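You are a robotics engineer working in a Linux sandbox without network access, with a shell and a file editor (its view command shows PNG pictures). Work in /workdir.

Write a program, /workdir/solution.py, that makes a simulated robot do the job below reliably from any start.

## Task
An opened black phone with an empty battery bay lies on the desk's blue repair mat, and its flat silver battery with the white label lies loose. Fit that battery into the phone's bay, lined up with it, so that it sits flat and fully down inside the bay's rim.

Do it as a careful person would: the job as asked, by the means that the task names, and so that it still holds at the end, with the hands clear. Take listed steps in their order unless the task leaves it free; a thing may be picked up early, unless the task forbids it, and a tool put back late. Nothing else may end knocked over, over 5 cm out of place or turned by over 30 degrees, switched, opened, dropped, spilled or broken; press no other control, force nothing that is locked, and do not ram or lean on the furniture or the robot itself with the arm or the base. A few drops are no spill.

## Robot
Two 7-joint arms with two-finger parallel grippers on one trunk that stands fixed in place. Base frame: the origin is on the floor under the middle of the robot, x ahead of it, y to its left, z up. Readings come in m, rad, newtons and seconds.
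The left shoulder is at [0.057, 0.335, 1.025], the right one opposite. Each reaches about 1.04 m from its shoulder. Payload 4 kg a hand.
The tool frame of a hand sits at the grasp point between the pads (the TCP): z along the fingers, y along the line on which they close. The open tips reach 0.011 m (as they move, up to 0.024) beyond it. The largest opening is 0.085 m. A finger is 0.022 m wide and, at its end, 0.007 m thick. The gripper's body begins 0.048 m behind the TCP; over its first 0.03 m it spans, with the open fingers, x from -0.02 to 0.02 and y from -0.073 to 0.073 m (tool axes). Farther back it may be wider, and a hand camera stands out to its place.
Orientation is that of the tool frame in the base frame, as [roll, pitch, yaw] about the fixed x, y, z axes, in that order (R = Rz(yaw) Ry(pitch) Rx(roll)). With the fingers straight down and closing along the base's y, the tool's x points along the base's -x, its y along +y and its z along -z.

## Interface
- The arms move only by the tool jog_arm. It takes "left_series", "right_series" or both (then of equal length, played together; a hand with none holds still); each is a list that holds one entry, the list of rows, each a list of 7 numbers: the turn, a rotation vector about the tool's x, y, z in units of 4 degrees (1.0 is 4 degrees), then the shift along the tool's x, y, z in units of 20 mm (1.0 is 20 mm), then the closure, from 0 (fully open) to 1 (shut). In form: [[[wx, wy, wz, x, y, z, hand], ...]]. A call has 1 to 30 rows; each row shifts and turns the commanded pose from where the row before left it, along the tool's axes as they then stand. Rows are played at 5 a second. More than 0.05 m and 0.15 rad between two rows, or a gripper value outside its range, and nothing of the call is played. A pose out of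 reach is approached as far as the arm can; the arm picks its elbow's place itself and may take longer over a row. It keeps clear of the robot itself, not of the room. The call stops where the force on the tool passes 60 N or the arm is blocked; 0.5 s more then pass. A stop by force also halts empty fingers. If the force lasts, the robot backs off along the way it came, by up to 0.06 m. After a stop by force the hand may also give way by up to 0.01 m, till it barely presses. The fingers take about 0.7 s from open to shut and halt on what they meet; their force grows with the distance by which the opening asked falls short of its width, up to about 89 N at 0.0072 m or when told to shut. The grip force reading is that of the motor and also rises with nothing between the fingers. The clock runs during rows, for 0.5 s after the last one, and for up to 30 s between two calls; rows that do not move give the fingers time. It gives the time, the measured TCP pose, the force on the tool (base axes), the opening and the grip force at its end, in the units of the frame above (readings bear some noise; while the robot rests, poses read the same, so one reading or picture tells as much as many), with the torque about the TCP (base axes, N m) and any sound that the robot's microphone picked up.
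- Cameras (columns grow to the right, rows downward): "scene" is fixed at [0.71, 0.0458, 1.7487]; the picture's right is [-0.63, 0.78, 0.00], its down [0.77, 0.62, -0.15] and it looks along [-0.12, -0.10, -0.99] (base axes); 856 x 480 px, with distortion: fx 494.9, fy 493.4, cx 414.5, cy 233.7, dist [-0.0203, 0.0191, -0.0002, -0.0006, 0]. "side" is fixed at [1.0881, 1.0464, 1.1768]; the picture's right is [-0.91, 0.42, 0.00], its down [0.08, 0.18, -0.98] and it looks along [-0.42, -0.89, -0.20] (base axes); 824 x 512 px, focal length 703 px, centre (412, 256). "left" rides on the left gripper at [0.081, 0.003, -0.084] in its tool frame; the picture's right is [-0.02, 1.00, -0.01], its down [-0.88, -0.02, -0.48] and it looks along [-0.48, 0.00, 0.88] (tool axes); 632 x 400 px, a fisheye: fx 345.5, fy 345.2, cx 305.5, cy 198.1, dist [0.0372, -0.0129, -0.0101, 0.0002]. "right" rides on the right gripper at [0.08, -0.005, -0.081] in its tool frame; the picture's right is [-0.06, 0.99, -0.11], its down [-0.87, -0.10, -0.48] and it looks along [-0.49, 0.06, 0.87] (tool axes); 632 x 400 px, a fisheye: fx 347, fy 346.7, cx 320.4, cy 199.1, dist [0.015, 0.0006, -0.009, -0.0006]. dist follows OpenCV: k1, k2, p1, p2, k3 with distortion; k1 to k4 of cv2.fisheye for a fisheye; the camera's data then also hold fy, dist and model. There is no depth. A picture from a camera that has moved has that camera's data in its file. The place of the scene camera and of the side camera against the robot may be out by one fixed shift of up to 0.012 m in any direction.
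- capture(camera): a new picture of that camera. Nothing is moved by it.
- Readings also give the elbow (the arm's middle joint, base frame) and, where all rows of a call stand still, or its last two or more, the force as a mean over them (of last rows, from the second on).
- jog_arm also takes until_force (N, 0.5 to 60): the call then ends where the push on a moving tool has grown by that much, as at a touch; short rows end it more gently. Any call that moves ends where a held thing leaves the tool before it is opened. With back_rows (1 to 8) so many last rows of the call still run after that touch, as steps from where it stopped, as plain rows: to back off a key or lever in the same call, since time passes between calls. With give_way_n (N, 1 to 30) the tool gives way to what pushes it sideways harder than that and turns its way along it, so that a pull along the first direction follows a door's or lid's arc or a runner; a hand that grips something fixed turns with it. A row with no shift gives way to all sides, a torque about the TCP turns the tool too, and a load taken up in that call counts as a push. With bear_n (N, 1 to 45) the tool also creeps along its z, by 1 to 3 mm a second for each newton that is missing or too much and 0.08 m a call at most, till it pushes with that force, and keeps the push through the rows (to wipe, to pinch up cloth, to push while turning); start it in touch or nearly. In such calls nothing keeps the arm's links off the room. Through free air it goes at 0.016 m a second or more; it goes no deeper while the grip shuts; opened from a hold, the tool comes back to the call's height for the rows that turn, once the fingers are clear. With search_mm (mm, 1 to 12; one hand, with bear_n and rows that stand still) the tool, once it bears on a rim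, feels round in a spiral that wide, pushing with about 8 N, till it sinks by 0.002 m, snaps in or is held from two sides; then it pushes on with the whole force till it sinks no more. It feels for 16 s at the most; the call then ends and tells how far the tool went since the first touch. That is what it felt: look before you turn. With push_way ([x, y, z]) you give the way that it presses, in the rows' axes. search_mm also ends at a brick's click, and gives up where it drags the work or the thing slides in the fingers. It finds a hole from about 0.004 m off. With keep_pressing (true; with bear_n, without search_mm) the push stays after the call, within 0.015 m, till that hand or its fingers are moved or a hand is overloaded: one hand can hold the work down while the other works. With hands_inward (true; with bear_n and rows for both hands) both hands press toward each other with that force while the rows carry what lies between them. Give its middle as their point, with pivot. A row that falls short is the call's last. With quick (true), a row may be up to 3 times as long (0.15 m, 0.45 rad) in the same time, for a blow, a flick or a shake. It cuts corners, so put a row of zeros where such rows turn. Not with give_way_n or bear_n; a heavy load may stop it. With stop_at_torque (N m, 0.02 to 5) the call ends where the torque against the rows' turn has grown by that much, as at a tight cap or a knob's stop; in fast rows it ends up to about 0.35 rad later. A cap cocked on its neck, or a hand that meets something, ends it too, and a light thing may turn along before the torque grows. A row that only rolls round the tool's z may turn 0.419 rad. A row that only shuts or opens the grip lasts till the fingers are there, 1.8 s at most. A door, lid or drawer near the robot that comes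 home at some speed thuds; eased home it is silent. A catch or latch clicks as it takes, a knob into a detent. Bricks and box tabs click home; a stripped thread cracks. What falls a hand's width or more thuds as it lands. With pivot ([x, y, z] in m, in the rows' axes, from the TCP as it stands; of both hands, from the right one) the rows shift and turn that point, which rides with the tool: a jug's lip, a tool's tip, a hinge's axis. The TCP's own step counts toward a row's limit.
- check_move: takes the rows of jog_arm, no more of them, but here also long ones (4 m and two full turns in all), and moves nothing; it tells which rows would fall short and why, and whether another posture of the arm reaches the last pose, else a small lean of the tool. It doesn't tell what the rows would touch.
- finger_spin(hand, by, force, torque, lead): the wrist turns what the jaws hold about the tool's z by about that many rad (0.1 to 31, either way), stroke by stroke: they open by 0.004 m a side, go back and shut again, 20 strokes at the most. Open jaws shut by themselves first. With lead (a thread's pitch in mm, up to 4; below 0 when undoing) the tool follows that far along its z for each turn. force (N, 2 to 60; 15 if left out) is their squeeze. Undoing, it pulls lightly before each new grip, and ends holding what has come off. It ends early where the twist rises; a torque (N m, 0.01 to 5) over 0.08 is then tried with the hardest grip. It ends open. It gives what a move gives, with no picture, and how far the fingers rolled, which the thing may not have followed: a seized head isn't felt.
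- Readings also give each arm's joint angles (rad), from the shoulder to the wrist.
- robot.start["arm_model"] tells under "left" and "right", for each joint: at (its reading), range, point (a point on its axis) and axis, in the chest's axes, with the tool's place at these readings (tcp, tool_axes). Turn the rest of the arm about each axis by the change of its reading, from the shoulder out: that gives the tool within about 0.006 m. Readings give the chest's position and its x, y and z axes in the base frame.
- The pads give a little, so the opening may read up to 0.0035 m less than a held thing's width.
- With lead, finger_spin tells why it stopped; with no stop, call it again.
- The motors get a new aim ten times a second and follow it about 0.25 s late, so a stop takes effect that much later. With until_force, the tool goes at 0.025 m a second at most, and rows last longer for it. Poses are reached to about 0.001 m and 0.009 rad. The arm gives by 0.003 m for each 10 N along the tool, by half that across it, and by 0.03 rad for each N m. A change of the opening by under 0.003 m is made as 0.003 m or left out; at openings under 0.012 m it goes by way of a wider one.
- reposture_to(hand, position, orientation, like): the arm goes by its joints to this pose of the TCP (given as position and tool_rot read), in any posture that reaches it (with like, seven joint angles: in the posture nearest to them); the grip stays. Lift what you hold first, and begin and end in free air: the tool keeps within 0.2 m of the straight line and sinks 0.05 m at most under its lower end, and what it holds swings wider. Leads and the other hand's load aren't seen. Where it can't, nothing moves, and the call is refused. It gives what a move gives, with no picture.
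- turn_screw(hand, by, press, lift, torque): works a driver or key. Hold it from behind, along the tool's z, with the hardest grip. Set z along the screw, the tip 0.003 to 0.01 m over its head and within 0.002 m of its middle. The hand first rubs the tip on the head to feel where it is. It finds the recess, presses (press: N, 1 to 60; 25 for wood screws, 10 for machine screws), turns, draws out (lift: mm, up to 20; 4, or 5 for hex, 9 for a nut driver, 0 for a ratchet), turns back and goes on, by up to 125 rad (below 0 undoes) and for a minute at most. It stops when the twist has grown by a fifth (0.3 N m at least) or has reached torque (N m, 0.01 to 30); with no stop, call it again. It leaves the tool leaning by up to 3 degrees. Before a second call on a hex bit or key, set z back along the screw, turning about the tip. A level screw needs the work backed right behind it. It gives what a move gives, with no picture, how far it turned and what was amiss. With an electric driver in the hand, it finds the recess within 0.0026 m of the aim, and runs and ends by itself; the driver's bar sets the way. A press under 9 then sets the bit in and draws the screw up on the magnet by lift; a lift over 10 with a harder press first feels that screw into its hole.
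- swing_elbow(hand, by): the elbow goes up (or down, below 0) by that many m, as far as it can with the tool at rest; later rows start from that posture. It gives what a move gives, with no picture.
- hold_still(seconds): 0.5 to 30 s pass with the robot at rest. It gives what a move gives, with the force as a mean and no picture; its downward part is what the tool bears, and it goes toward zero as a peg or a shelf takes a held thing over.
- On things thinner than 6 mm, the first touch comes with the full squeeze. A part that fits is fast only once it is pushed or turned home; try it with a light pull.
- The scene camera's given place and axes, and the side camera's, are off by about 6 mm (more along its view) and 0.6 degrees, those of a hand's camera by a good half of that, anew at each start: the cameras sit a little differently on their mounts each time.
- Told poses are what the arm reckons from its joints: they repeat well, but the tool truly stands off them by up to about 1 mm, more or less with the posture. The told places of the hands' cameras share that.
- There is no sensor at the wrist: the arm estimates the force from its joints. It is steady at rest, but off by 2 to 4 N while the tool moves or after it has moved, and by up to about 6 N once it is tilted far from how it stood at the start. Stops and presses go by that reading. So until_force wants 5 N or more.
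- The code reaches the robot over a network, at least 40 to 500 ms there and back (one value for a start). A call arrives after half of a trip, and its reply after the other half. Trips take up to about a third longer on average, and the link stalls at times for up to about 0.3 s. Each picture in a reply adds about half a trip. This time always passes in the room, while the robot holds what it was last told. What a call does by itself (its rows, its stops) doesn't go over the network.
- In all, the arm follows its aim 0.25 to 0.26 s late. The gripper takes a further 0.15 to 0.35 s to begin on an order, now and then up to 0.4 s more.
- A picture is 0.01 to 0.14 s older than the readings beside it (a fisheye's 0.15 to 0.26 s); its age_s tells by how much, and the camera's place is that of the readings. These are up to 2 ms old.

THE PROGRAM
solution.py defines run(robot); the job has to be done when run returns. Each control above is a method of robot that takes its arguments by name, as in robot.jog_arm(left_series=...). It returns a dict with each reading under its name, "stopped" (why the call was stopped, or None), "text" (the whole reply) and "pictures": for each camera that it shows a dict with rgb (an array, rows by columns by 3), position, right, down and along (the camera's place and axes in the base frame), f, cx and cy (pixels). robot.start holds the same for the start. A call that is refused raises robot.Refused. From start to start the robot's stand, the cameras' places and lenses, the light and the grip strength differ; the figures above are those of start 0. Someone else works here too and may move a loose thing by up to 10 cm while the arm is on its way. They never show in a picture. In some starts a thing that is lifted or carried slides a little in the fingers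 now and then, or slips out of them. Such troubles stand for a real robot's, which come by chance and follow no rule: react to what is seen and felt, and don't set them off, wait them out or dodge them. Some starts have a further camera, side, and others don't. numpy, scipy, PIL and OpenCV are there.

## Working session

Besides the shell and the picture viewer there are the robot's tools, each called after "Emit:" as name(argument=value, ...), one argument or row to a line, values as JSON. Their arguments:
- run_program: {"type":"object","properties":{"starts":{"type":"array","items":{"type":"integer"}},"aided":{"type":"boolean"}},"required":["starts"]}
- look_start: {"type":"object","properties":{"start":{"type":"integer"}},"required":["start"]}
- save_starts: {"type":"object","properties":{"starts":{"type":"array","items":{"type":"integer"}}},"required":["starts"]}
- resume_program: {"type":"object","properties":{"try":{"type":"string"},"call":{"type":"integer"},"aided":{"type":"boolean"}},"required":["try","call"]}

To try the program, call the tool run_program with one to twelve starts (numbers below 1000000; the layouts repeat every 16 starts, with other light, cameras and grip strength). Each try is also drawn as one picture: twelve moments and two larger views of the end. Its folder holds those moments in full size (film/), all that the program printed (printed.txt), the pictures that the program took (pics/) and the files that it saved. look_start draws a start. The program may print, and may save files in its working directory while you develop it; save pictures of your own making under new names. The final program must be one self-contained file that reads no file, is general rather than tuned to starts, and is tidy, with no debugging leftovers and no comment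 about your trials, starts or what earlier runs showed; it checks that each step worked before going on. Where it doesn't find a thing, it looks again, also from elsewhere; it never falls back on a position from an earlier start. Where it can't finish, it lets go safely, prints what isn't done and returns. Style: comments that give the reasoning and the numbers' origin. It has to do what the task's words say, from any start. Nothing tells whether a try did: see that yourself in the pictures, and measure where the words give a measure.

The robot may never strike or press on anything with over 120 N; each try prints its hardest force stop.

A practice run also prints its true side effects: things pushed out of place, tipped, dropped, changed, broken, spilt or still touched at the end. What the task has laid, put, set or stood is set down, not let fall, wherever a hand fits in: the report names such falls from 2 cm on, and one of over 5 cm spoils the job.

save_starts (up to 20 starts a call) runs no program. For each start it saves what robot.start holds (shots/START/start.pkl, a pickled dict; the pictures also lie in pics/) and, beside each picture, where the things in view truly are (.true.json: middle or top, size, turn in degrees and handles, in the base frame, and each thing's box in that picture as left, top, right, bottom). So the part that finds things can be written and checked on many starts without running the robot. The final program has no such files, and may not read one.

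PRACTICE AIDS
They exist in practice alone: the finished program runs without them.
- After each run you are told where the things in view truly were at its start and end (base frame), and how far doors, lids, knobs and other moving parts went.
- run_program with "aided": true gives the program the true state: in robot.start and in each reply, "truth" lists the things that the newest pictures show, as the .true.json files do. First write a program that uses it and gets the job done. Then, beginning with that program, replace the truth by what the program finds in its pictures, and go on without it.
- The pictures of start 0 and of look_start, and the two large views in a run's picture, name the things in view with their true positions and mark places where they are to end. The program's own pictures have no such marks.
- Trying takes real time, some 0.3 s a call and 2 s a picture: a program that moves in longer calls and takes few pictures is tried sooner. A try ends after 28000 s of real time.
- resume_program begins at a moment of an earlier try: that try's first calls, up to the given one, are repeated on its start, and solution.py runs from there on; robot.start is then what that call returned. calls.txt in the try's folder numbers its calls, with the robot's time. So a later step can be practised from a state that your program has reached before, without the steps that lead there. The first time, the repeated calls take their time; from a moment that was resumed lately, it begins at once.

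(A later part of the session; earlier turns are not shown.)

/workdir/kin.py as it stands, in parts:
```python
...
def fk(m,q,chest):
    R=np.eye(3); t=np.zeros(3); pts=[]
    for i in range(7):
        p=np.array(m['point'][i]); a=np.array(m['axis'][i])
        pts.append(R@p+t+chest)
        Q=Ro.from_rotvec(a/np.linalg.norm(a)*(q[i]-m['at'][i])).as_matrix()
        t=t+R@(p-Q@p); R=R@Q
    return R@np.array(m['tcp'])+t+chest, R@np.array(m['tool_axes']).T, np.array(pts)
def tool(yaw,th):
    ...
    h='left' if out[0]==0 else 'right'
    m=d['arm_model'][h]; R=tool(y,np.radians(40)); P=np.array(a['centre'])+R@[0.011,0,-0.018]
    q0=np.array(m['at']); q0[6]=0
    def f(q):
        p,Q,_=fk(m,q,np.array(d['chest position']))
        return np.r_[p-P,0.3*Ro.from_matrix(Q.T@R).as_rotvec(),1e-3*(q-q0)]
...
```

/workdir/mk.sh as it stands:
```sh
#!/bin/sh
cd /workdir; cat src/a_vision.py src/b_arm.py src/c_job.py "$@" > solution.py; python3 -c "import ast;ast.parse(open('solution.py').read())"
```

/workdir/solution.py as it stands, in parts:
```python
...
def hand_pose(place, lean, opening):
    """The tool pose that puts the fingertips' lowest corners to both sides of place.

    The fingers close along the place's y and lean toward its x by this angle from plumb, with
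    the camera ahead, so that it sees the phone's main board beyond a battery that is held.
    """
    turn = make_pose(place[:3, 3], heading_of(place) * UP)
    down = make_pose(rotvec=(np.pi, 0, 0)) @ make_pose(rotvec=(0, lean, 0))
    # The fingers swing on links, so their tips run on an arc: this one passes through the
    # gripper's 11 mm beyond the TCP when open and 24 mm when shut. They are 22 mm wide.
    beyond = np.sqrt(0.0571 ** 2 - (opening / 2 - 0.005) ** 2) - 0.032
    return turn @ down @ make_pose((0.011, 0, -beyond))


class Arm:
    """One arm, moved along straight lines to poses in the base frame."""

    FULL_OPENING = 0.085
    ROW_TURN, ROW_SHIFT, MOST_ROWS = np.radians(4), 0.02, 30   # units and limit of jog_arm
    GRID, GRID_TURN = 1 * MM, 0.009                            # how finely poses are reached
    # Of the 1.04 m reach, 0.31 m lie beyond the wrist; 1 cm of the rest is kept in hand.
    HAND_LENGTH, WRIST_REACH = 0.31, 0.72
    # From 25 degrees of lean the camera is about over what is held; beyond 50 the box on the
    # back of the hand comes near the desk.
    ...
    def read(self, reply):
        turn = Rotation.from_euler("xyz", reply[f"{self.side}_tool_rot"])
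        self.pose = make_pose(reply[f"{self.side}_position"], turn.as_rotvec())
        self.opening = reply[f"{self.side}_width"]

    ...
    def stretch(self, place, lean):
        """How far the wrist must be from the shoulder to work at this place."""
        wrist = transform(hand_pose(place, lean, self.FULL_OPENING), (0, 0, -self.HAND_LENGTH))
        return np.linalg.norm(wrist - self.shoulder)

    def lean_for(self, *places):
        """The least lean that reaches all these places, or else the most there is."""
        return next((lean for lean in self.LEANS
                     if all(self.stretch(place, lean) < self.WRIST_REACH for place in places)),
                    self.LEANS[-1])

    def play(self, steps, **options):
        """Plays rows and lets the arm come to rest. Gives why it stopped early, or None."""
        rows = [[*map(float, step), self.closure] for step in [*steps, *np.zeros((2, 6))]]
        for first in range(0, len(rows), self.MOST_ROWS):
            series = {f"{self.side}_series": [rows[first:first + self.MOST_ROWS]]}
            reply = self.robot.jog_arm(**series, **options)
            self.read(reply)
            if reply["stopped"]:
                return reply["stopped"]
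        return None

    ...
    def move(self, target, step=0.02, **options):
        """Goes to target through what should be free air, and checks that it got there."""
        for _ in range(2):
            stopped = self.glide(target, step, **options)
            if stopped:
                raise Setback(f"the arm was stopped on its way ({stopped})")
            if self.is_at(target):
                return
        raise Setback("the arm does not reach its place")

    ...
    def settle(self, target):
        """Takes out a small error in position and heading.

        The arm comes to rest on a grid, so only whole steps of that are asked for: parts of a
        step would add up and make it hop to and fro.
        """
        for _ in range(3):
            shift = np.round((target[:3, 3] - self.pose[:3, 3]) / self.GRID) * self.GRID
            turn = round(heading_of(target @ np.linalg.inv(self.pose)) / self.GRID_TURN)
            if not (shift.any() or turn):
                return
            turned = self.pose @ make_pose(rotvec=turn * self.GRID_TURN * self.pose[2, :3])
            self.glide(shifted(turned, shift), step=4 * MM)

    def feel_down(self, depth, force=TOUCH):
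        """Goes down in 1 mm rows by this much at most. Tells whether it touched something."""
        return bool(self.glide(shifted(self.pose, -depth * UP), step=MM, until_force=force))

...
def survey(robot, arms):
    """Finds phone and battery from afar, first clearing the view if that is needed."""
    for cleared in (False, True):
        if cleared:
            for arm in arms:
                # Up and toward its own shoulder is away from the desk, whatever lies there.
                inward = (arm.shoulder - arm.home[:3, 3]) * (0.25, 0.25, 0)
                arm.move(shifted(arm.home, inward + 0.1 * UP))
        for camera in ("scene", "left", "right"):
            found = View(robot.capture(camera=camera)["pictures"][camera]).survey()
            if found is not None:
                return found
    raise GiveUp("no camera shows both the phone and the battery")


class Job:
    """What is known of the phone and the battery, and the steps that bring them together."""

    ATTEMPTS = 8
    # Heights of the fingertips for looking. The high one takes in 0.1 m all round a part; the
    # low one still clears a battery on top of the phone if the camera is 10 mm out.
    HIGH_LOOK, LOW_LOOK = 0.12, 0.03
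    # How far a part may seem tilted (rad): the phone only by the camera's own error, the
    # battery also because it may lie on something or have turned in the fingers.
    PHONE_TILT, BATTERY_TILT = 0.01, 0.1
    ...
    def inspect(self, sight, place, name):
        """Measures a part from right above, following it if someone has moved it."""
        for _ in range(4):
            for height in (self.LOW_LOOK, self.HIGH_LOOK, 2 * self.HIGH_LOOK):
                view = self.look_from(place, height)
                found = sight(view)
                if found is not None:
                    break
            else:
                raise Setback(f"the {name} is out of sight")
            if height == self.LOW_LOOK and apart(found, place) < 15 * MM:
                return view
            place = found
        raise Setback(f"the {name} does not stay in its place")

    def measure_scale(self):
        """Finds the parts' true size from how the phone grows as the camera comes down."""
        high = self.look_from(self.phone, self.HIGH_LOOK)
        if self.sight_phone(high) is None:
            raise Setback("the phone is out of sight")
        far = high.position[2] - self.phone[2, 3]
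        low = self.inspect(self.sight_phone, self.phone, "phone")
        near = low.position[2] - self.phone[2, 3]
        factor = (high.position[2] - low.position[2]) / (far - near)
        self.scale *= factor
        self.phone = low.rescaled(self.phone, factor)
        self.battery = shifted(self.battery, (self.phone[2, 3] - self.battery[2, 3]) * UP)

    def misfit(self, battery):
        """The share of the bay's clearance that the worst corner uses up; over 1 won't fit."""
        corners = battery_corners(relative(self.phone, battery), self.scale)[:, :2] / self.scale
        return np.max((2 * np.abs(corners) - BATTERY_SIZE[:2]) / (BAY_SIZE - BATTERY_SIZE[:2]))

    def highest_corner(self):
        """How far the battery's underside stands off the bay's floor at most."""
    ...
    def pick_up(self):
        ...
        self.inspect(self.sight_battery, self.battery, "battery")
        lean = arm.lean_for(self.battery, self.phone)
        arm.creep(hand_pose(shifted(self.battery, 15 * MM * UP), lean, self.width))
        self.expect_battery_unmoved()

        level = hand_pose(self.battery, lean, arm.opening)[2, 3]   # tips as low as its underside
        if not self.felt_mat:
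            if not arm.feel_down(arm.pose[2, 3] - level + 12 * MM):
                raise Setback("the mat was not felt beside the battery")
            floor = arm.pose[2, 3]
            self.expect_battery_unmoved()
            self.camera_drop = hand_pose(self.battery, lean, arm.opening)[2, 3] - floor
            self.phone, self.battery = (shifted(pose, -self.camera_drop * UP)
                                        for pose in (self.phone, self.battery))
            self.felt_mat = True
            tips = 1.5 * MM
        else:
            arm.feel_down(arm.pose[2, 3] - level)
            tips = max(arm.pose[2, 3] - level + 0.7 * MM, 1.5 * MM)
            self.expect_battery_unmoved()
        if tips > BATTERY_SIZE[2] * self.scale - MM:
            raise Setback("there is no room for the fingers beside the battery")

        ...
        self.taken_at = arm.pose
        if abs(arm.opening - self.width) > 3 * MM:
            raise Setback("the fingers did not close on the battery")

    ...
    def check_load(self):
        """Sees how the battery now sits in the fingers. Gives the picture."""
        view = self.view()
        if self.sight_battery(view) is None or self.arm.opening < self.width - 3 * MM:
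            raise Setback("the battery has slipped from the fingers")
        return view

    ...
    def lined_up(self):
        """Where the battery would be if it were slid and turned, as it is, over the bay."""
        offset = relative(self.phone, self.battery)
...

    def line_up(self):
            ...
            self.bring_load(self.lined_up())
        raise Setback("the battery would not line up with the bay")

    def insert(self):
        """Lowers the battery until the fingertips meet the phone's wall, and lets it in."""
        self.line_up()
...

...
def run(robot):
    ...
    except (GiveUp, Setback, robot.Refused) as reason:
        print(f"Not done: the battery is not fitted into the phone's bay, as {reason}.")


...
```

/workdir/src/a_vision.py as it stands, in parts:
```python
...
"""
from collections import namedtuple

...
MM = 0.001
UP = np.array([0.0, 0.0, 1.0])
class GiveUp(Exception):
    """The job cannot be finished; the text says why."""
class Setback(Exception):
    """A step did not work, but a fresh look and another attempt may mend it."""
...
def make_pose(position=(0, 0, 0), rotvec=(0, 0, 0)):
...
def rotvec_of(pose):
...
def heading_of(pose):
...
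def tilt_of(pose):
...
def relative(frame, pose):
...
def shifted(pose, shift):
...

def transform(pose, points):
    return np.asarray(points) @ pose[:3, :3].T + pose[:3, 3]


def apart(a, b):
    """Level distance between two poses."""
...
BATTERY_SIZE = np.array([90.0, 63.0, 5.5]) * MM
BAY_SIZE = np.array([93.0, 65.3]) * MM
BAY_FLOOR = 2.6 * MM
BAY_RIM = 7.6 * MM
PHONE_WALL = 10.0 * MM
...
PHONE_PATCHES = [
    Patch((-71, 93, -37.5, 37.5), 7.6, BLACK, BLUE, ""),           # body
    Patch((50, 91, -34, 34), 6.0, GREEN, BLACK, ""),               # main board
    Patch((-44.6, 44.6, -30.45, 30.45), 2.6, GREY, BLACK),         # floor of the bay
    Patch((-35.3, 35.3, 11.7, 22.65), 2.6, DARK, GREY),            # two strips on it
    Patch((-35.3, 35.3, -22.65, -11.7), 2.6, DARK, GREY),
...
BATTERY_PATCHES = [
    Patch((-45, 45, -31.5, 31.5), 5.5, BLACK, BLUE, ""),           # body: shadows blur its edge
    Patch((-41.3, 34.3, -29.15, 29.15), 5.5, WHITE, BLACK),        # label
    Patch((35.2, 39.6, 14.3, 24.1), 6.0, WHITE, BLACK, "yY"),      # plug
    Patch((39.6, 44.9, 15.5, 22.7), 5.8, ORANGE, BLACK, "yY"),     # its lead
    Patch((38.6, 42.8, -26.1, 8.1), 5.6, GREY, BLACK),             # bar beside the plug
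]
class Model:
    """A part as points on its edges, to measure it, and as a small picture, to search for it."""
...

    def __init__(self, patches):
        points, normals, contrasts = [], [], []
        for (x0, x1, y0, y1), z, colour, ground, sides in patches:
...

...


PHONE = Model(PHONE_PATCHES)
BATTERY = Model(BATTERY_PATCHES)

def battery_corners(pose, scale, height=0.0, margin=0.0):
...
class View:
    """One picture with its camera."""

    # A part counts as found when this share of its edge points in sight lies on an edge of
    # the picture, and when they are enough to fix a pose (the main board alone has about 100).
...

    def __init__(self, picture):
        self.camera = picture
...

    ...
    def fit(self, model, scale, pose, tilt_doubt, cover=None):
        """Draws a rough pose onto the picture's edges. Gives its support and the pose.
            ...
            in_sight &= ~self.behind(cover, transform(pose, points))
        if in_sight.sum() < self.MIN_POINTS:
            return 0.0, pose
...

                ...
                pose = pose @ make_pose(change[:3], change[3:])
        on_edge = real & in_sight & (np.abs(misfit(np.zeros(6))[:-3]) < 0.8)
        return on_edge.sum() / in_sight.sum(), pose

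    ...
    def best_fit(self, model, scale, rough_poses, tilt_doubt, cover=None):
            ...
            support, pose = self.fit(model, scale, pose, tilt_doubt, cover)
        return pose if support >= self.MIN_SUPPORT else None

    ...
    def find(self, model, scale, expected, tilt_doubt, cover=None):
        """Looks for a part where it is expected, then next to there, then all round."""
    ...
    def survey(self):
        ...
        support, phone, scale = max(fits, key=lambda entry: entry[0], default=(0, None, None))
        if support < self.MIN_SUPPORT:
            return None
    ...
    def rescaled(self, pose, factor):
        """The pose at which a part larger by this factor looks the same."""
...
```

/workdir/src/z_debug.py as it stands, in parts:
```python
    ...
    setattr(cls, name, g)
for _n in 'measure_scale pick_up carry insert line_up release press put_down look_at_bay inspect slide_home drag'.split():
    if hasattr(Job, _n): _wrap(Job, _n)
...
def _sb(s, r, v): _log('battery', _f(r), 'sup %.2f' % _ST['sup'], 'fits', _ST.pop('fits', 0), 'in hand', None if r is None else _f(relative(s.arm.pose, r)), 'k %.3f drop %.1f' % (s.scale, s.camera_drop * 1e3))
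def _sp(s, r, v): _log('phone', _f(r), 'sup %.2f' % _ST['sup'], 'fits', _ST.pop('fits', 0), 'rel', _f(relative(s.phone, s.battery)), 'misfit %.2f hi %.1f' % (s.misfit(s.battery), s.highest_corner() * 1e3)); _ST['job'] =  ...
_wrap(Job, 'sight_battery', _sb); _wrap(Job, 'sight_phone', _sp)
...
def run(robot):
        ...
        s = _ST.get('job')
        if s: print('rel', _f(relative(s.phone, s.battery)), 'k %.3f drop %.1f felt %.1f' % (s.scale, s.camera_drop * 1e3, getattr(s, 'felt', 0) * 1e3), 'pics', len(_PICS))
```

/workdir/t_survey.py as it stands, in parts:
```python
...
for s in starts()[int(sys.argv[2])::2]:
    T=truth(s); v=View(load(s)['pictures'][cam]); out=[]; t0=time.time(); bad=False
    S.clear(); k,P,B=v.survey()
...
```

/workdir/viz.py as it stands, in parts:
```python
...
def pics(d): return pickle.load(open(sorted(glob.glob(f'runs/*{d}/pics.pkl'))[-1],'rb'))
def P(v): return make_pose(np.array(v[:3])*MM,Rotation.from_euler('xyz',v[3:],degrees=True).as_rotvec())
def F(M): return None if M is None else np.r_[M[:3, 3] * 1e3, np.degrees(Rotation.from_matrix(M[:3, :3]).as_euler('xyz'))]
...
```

```bash
cd /workdir; python3 - <<'E'
s=open('src/a_vision.py').read()
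s=s.replace("(35.2, 39.6, 14.3, 24.1)","(35.2, 39.6, 14.3, 24.0)").replace("(38.6, 42.8, -26.1, 8.1)","(38.7, 42.8, -26.1, 8.1)")
s=s.replace('''    def __init__(self, patches):
        points''','''    def __init__(self, patches, min_support, min_points):
        self.min_support, self.min_points = min_support, min_points
        points''')
s=s.replace('''PHONE = Model(PHONE_PATCHES)
BATTERY = Model(BATTERY_PATCHES)''','''# A part counts as found when enough of its edge points are in sight and enough of these, its
# "support", lie on edges of the picture. Of the phone, the main board (about 100 points) must
# do, and its small edges blur. The battery is little more than a rectangle, which other things
# may pass for, so nearly all of it has to match.
PHONE = Model(PHONE_PATCHES, min_support=0.72, min_points=70)
BATTERY = Model(BATTERY_PATCHES, min_support=0.92, min_points=85)''')
i=s.index("    # A part counts as found when this share"); j=s.index("    def __init__(self, picture)")
s=s[:i]+s[j:]
s=s.replace("in_sight.sum() < self.MIN_POINTS","in_sight.sum() < model.min_points").replace("support >= self.MIN_SUPPORT","support >= model.min_support").replace("support < self.MIN_SUPPORT","support < PHONE.min_support")
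s=s.replace("[:-3]) < 0.8)","[:-3]) < 1)")
open('src/a_vision.py','w').write(s)
E
cat > src/b_arm.py <<'E'


# ---------------------------------------------------------------- moving an arm

def hand_pose(place, lean, opening):
    """The tool pose that puts the fingertips' lowest corners to both sides of place.

    The fingers close along the place's y and lean toward its x by this angle from plumb, with
    the camera ahead, so that it sees the phone's main board beyond a battery that is held.
    """
    down = make_pose(rotvec=(np.pi, 0, 0)) @ make_pose(rotvec=(0, lean, 0))
    # The fingers swing on links, so their tips run on an arc: this one passes through the
    # gripper's 11 mm beyond the TCP when open and 24 mm when shut. They are 22 mm wide.
    beyond = np.sqrt(0.0571 ** 2 - (opening / 2 - 0.005) ** 2) - 0.032
    return levelled(place) @ down @ make_pose((0.011, 0, -beyond))


class Arm:
    """One arm, moved along straight lines to poses in the base frame."""

    FULL_OPENING = 0.085
    ROW_TURN, ROW_SHIFT = np.radians(4), 0.02   # the units of jog_arm
    MOVING_ROWS, STILL_ROWS = 28, 2             # of its 30 rows, two let the arm come to rest
    GRID, GRID_TURN = 1 * MM, 0.009             # how finely poses are reached
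    # Of the 1.04 m reach, 0.31 m lie beyond the wrist; 1 cm of the rest is kept in hand.
    HAND_LENGTH, WRIST_REACH = 0.31, 0.72
    # From 25 degrees of lean the camera is about over what is held; beyond 50 the box on the
    # back of the hand comes near the desk.
    LEANS = np.radians(np.arange(25, 51))
    # The force reading is off by up to 4 N in motion, so 6 N is the lightest sure touch.
    TOUCH = 6

    def __init__(self, robot, side):
        self.robot, self.side = robot, side
        sideways = 0.335 if side == "left" else -0.335
        self.shoulder = np.add(robot.start["chest position"], (0.057, sideways, 0))
        self.read(robot.start)
        self.home = self.pose
        self.asked_opening = self.FULL_OPENING

    def read(self, reply):
        turn = Rotation.from_euler("xyz", reply[f"{self.side}_tool_rot"])
        self.pose = make_pose(reply[f"{self.side}_position"], turn.as_rotvec())
        self.opening = reply[f"{self.side}_width"]
        self.last_joint = reply[f"{self.side}_joint angles"][-1]

    def stretch(self, place, lean):
        """How far the wrist must be from the shoulder to work at this place."""
        wrist = transform(hand_pose(place, lean, self.FULL_OPENING), (0, 0, -self.HAND_LENGTH))
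        return np.linalg.norm(wrist - self.shoulder)

    def lean_for(self, *places):
        """The least lean that reaches all these places, or else the most there is."""
        return next((lean for lean in self.LEANS
                     if all(self.stretch(place, lean) < self.WRIST_REACH for place in places)),
                    self.LEANS[-1])

    def is_at(self, target):
        left = relative(self.pose, target)
        return (np.linalg.norm(left[:3, 3]) < 3 * self.GRID
                and np.linalg.norm(rotvec_of(left)) < 3 * self.GRID_TURN)

    def play(self, steps, **options):
        """Plays steps (turn and shift in tool axes). Gives why it stopped early, or None."""
        closure = float(np.clip(1 - self.asked_opening / self.FULL_OPENING, 0, 1))
        units = np.repeat([self.ROW_TURN, self.ROW_SHIFT], 3)
        rows = [[*map(float, step / units), closure]
                for step in np.vstack([steps, np.zeros((self.STILL_ROWS, 6))])]
        reply = self.robot.jog_arm(**{f"{self.side}_series": [rows]}, **options)
        self.read(reply)
        return reply["stopped"]

    def glide(self, target, step=0.02, **options):
        """Goes straight toward target, by about step a row. Gives why it stopped, or None.

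        It is always one call: a stop by force counts from the call's beginning, so a touch
        that fell between two calls would be missed.
        """
        way = relative(self.pose, target)
        shift, turn = way[:3, 3], rotvec_of(way)
        count = int(max(np.linalg.norm(shift) / step, np.linalg.norm(turn) / 0.1)) + 1
        count = min(count, self.MOVING_ROWS)
        # Each row is taken along the tool's axes as the rows before have turned them.
        shifts = Rotation.from_rotvec(np.outer(np.arange(count), -turn / count)).apply(shift)
        return self.play([np.append(turn, row) / count for row in shifts], **options)

    def move(self, target, step=0.02):
        """Goes to target through what should be free air, and checks that it got there."""
        for _ in range(2):
            if not self.is_at(target):
                stopped = self.glide(target, step)
                if stopped:
                    raise Setback(f"the arm {stopped}")
        if not self.is_at(target):
            raise Setback("the arm does not reach its place")

    def settle(self, target):
        """Takes out a small error in position and heading.

        The arm comes to rest on a grid, so only whole steps of that are asked for, and only
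        where they clearly help: anything else makes it hop to and fro.
        """
        for _ in range(2):
            error = np.append((target[:3, 3] - self.pose[:3, 3]) / self.GRID,
                              heading_of(target @ np.linalg.inv(self.pose)) / self.GRID_TURN)
            steps = np.where(np.abs(error) > 0.55, np.round(error), 0)
            if not steps.any():
                return
            turned = self.pose @ make_pose(rotvec=steps[3] * self.GRID_TURN * self.pose[2, :3])
            self.glide(shifted(turned, steps[:3] * self.GRID), step=4 * MM)

    def feel_down(self, depth, force=TOUCH):
        """Goes down in 1 mm rows by this much at most. Tells whether it touched something."""
        return bool(self.glide(shifted(self.pose, -depth * UP), step=MM, until_force=force))

    def rise(self, height):
        self.glide(shifted(self.pose, height * UP), step=0.01)

    def set_opening(self, opening):
        self.asked_opening = opening
        self.play(np.zeros((2, 6)))   # the gripper takes up to 0.75 s to begin

    def face(self, place):
        """Rolls the hand on the spot until its camera side points along the place's x.

        The last joint has a single turn of travel, so the short way round may run into its
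        stop. The way is taken that leaves it nearer its middle once the arm has swung over.
        """
        model = self.robot.start["arm_model"][self.side]
        sense = np.sign(np.dot(model["axis"][-1], model["tool_axes"][2]))
        here, there = (np.arctan2(*(pose[:3, 3] - self.shoulder)[1::-1])
                       for pose in (self.pose, place))
        roll = heading_of(self.pose) - heading_of(place)   # the tool's z points down
        roll = min(roll + 2 * np.pi * np.arange(-1, 2),
                   key=lambda way: abs(self.last_joint + sense * (way + there - here)))
        count = int(abs(roll) / 0.3) + 1   # a row of pure roll may turn 0.419 rad
        self.play(np.tile([0, 0, roll / count, 0, 0, 0], (count, 1)))
E
python3 - <<'E'
s=open('/workdir/src/a_vision.py').read()
s=s.replace('''def transform(pose''','''def levelled(pose):
    return make_pose(pose[:3, 3], heading_of(pose) * UP)


def transform(pose''')
open('/workdir/src/a_vision.py','w').write(s)
E
cat > src/c_job.py <<'E'


# ---------------------------------------------------------------- the job

class Job:
    """What is known of the phone and the battery, and the steps that bring them together."""

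    ROUNDS = 14   # three do when all goes well; each slip or miss takes one more
    # Heights of the fingertips for looking. The high one takes in 0.1 m all round a part; the
    # low one still clears a battery on top of the phone if the camera is 10 mm out.
    HIGH_LOOK, LOW_LOOK = 0.12, 0.03
    # How far a part may seem tilted (rad): the phone only by the camera's own error, the
    # battery also because it may lie on something or have turned in the fingers.
    PHONE_TILT, BATTERY_TILT = 0.01, 0.1

    def __init__(self, robot):
        self.robot = robot
        self.arms = [Arm(robot, "left"), Arm(robot, "right")]
        self.arm = self.scale = self.phone = self.battery = None
        self.sized = False        # whether the scale has been measured from close by
        self.felt_mat = False     # whether the next figure has been found by touch
        self.camera_drop = 0.0    # how much too high the hand camera sees things
        self.taken_at = None      # while the battery is held: the tool pose it was gripped in

    @property
    def width(self):
        return BATTERY_SIZE[1] * self.scale

    @property
    def straddle(self):
        """The opening round the battery: 8 mm a side is twice the camera's usual worst error."""
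        return min(self.width + 16 * MM, Arm.FULL_OPENING - MM)

    @property
    def holding(self):
        """The pads give, so a held battery may read up to 3.5 mm narrow."""
        return self.taken_at is not None and abs(self.arm.opening - self.width) < 3.5 * MM

    # ------------------------------------------------------------ looking

    def picture(self, camera):
        return View(self.robot.capture(camera=camera)["pictures"][camera])

    def view(self):
        view = self.picture(self.arm.side)
        view.position = view.position - self.camera_drop * UP
        return view

    def survey(self):
        """Finds both parts from afar, clearing the view if need be: (scale, phone, battery)."""
        for cleared in (False, True):
            for arm in self.arms if cleared else []:
                # Up and toward its own shoulder is away from the desk, whatever lies there.
                back = arm.home[:3, 3] + (arm.shoulder - arm.home[:3, 3]) * (0.25, 0.25, 0)
                arm.glide(shifted(arm.pose, back + 0.1 * UP - arm.pose[:3, 3]))
            for camera in ("scene", "left", "right"):
                found = self.picture(camera).survey()
                if found is not None:
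                    return found
        raise GiveUp("no camera shows both the phone and the battery")

    def sight_battery(self, view):
        found = view.find(BATTERY, self.scale, self.battery, self.BATTERY_TILT)
        if found is not None:
            self.battery = found
        return found

    def sight_phone(self, view):
        if apart(self.battery, self.phone) < 1.3 * BATTERY_SIZE[0]:   # it hides some of the phone
            self.sight_battery(view)
        cover = battery_corners(self.battery, self.scale, BATTERY_SIZE[2] * self.scale, MM)
        found = view.find(PHONE, self.scale, self.phone, self.PHONE_TILT, cover)
        if found is not None:
            self.phone = found
        return found

    def look_from(self, place, height):
        """A picture with the empty fingers over a place, this high above the mat."""
        place = shifted(place, (self.phone[2, 3] - place[2, 3]) * UP)
        self.arm.asked_opening = self.straddle
        self.arm.move(hand_pose(shifted(place, height * UP), self.arm.lean_for(place), self.width))
        return self.view()

    def inspect(self, sight, place, name):
        """Measures a part from right above, following it if it was moved. Gives the picture."""
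        for _ in range(4):
            for height in (self.LOW_LOOK, self.HIGH_LOOK, 2 * self.HIGH_LOOK):
                view = self.look_from(place, height)
                found = sight(view)
                if found is not None:
                    break
            else:
                # The far cameras tell the places, but the mat's height is known better.
                self.phone, self.battery = [shifted(pose, (self.phone[2, 3] - pose[2, 3]) * UP)
                                            for pose in self.survey()[1:]]
                self.look_from(self.phone, self.HIGH_LOOK)
                raise Setback(f"the {name} was out of the hand camera's sight")
            if height == self.LOW_LOOK and apart(found, place) < 25 * MM:
                return view
            place = found
        raise Setback(f"the {name} does not stay in its place")

    def measure_scale(self):
        """Finds the parts' true size from how the phone grows as the camera comes down."""
        high = self.look_from(self.phone, self.HIGH_LOOK)
        if self.sight_phone(high) is None:
            self.scale, self.phone, self.battery = self.survey()
            raise Setback("the phone was out of the hand camera's sight")
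        far = high.position[2] - self.phone[2, 3]
        low = self.inspect(self.sight_phone, self.phone, "phone")
        near = low.position[2] - self.phone[2, 3]
        factor = (high.position[2] - low.position[2]) / (far - near)
        self.scale *= factor
        self.phone = low.rescaled(self.phone, factor)
        self.battery = shifted(self.battery, (self.phone[2, 3] - self.battery[2, 3]) * UP)
        self.sized = True

    def take_stock(self):
        """Measures both parts afresh; in one picture if the battery is on the bay."""
        if not self.sized:
            self.measure_scale()
        else:
            view = self.inspect(self.sight_phone, self.phone, "phone")
            if self.on_bay() and self.sight_battery(view) is not None:
                return
        self.inspect(self.sight_battery, self.battery, "battery")

    # ------------------------------------------------------------ judging

    def corners(self):
        """The corners of the battery's underside in the phone's frame, at nominal size."""
        return battery_corners(relative(self.phone, self.battery), self.scale) / self.scale

    def misfit(self):
        """The share of the bay's clearance that the worst corner uses up; over 1 won't fit."""
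        size = BATTERY_SIZE[:2]
        return np.max((2 * np.abs(self.corners()[:, :2]) - size) / (BAY_SIZE - size))

    def seated(self):
        """Every corner is in the bay (to the picture's 1 mm) and nearer its floor than its rim."""
        return self.misfit() < 2 and self.corners()[:, 2].max() < (BAY_FLOOR + BAY_RIM) / 2

    def on_bay(self):
        """The battery's middle is over the bay."""
        return np.all(np.abs(self.corners()[:, :2].mean(axis=0)) < BAY_SIZE / 2)

    def lined_up(self):
        """Where the battery would be if it were slid and turned, as it is, over the bay."""
        offset = relative(self.phone, self.battery)
        astray = shifted(levelled(offset), -offset[2, 3] * UP)
        return self.phone @ relative(astray, offset)

    # ------------------------------------------------------------ handling

    def pick_up(self):
        """Pinches the battery across its middle, as deep as what lies beside it allows."""
        arm = self.arm
        lean = arm.lean_for(self.battery, self.phone)
        doubt = 8 * MM if self.felt_mat else 14 * MM   # its thickness, and the camera's error
        arm.move(hand_pose(shifted(self.battery, doubt * UP), lean, arm.opening), step=5 * MM)
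        touched = arm.feel_down(doubt + (MM if self.felt_mat else doubt))

        expected = self.battery
        if self.sight_battery(self.view()) is None or apart(self.battery, expected) > 4 * MM:
            raise Setback("the battery moved as the fingers came down")
        tips = arm.pose[2, 3] - hand_pose(self.battery, lean, arm.opening)[2, 3]
        if not self.felt_mat:
            if not touched:
                raise Setback("the mat was not felt beside the battery")
            # The tips stand on what the battery lies on, so any difference is the camera's.
            self.camera_drop -= tips
            self.phone, self.battery = shifted(self.phone, tips * UP), shifted(self.battery, tips * UP)
            self.felt_mat, tips = True, 0.0
        if tips > BATTERY_SIZE[2] * self.scale - 2 * MM:
            raise Setback("there is no room for the fingers beside the battery")

        # The tips come forward as they close; they are to end just off the ground.
        arm.settle(hand_pose(shifted(self.battery, (tips + 0.7 * MM) * UP), lean, self.width))
        arm.set_opening(self.width - 6 * MM)   # about 35 N: firm, yet far from the full squeeze
        self.taken_at = arm.pose
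        if not self.holding:
            self.felt_mat = False   # a finger may have stood on the battery, not on the mat
            raise Setback("the fingers did not close on the battery")

    def check_load(self):
        """Sees how the battery now sits in the fingers. Gives the picture."""
        view = self.view()
        if not self.holding or self.sight_battery(view) is None:
            raise Setback("the battery has slipped")
        return view

    @contextmanager
    def load_following(self):
        """Keeps the battery's pose up with the hand's, however the moves inside end."""
        in_hand = relative(self.arm.pose, self.battery)
        try:
            yield lambda place: place @ np.linalg.inv(in_hand)
        finally:
            self.battery = self.arm.pose @ in_hand

    def straightened(self, place):
        """Made parallel to the phone, unless within the 2.5 degrees a picture may be out by."""
        offset = relative(self.phone, place)
        return self.phone @ levelled(offset) if tilt_of(offset) > np.radians(2.5) else place

    def carry(self):
        """Takes the battery over the bay, no higher than it takes to clear the phone's wall."""
        height = self.phone[2, 3] + PHONE_WALL * self.scale + 6 * MM
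        with self.load_following() as hand_for:
            lifted = shifted(self.battery, (height - self.battery[2, 3]) * UP)
            self.arm.move(hand_for(self.straightened(lifted)), step=5 * MM)
        self.check_load()
        with self.load_following() as hand_for:
            over = self.straightened(self.lined_up())
            self.arm.move(hand_for(shifted(over, (height - over[2, 3]) * UP)), step=12 * MM)

    def check_line(self):
        if self.sight_phone(self.check_load()) is None:
            raise Setback("the phone is not to be seen under the battery")

    def insert(self):
        """Lowers the battery until the fingertips meet the phone's wall, and lets it in."""
        arm = self.arm
        self.check_line()
        with self.load_following() as hand_for:
            target = hand_for(self.straightened(self.lined_up()))
            arm.move(target, step=8 * MM)
            arm.settle(target)
            arm.feel_down(self.battery[2, 3] - self.phone[2, 3])
            # Fingers that shift or open while they bear on the wall would drag the phone along.
            arm.settle(shifted(arm.pose, 1.2 * MM * UP))
        # A step of the arm is nearly the whole clearance, so dead centre may not be on offer.
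        for allowed in np.linspace(0.5, 1, 6):
            self.check_line()
            if self.misfit() < allowed:
                return self.let_go()
            with self.load_following() as hand_for:
                arm.settle(hand_for(self.lined_up()))
        raise Setback("the battery would not line up with the bay")

    def let_go(self):
        self.arm.set_opening(self.straddle)
        if self.taken_at is not None:
            # It now lies somewhere between the mat and the top of the phone's wall.
            height = self.phone[2, 3] + PHONE_WALL * self.scale / 2
            self.battery = shifted(self.battery, (height - self.battery[2, 3]) * UP)
            self.taken_at = None
        self.arm.rise(15 * MM)

    def press(self, force):
        """Sets both fingertips on the middle of the battery."""
        arm = self.arm
        arm.asked_opening = self.width / 2
        top = shifted(self.battery, BATTERY_SIZE[2] * self.scale * UP)
        arm.move(hand_pose(shifted(top, 6 * MM * UP), arm.lean_for(top), arm.asked_opening), 3 * MM)
        if not arm.feel_down(15 * MM, force):
            raise Setback("the battery was not felt under the fingertips")

    def slide_home(self):
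        """Slides a battery that lies askew on the bay into it, under the fingertips."""
        self.press(Arm.TOUCH)
        with self.load_following() as hand_for:
            down = [float(part) for part in -self.arm.pose[2, :3]]
            self.arm.glide(hand_for(self.lined_up()), step=MM, bear_n=Arm.TOUCH, push_way=down)
        self.arm.rise(15 * MM)

    def free_hand(self):
        """What the hand still holds is set down where it was taken from."""
        arm = self.arm
        if self.holding:
            above = max(arm.pose[2, 3] - self.taken_at[2, 3], 15 * MM)
            with self.load_following():
                arm.rise(self.taken_at[2, 3] + above - arm.pose[2, 3])
                arm.glide(shifted(self.taken_at, above * UP), step=12 * MM)
                arm.feel_down(above)
        self.let_go()

    def work(self):
        """Looks, does the step that is due, and so on until a look shows the job done."""
        self.scale, self.phone, self.battery = self.survey()
        self.arm = min(self.arms, key=lambda arm: max(
            arm.stretch(place, Arm.LEANS[-1]) for place in (self.phone, self.battery)))
        self.arm.face(self.phone)
        pressed = False
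        for _ in range(self.ROUNDS):
            try:
                self.take_stock()
                if self.seated() and pressed:
                    return
                pressed = False
                if self.seated():
                    self.press(10)   # a thumb's push, to be sure that it is fully down
                    self.arm.rise(15 * MM)
                    pressed = True
                elif self.on_bay():
                    self.slide_home()
                else:
                    self.pick_up()
                    self.carry()
                    self.insert()
            except (Setback, self.robot.Refused) as setback:
                print(f"Looking again, as {setback}.")
                self.free_hand()
        raise GiveUp("it would not go in after many attempts")

    def withdraw(self):
        if self.arm is not None:
            self.arm.rise(self.HIGH_LOOK - self.LOW_LOOK)


def run(robot):
    job = Job(robot)
    try:
        job.work()
        print("The battery sits flat and fully down in the phone's bay.")
    except (GiveUp, robot.Refused) as reason:
        print(f"Not done: the battery is not fitted into the phone's bay, as {reason}.")
    job.withdraw()
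E
sed -i 's/^from collections import namedtuple/from collections import namedtuple\nfrom contextlib import contextmanager/' src/a_vision.py
python3 - <<'E'
s=open('/workdir/src/z_debug.py').read()
s=s.replace("measure_scale pick_up carry insert line_up release press put_down look_at_bay inspect slide_home drag","take_stock survey pick_up carry insert let_go press free_hand slide_home")
s=s.replace("s.misfit(s.battery), s.highest_corner() * 1e3","s.misfit(), s.corners()[:,2].max() * 1e3")
s=s.replace("'k %.3f drop %.1f felt %.1f' % (s.scale, s.camera_drop * 1e3, getattr(s, 'felt', 0) * 1e3), 'pics', len(_PICS))","'k %.3f drop %.1f' % (s.scale, s.camera_drop * 1e3), [l.split()[-1] for l in _T if l.split()[-1] in ('pick_up','insert','slide_home')])")
open('/workdir/src/z_debug.py','w').write(s)
E
./mk.sh src/z_debug.py; python3 - <<'E'
from viz import *
# the pictures that misled the fit before
ps=pics('start202')
for n,g in ((8,[683.98,-61.19,755,0,0,45.9]),(8,[683.98,-61.19,767,0,0,45.9]),(14,[684.3,-61.2,768.7,0,0,46])):
    v=View(ps[n]); v.position=v.position-2.8*MM*UP
    print(v.fit(BATTERY,0.945,P(g),0.1)[0],F(v.find(BATTERY,0.945,P(g),0.1)))
print(len(BATTERY.points),len(PHONE.points))
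E
```

```text
1.0 [682.23 -59.61 752.55  -0.3   -0.04  45.92]
0.7214285714285714 [682.23 -59.61 752.51  -0.5    0.01  45.92]
0.6785714285714286 None
140 474
```

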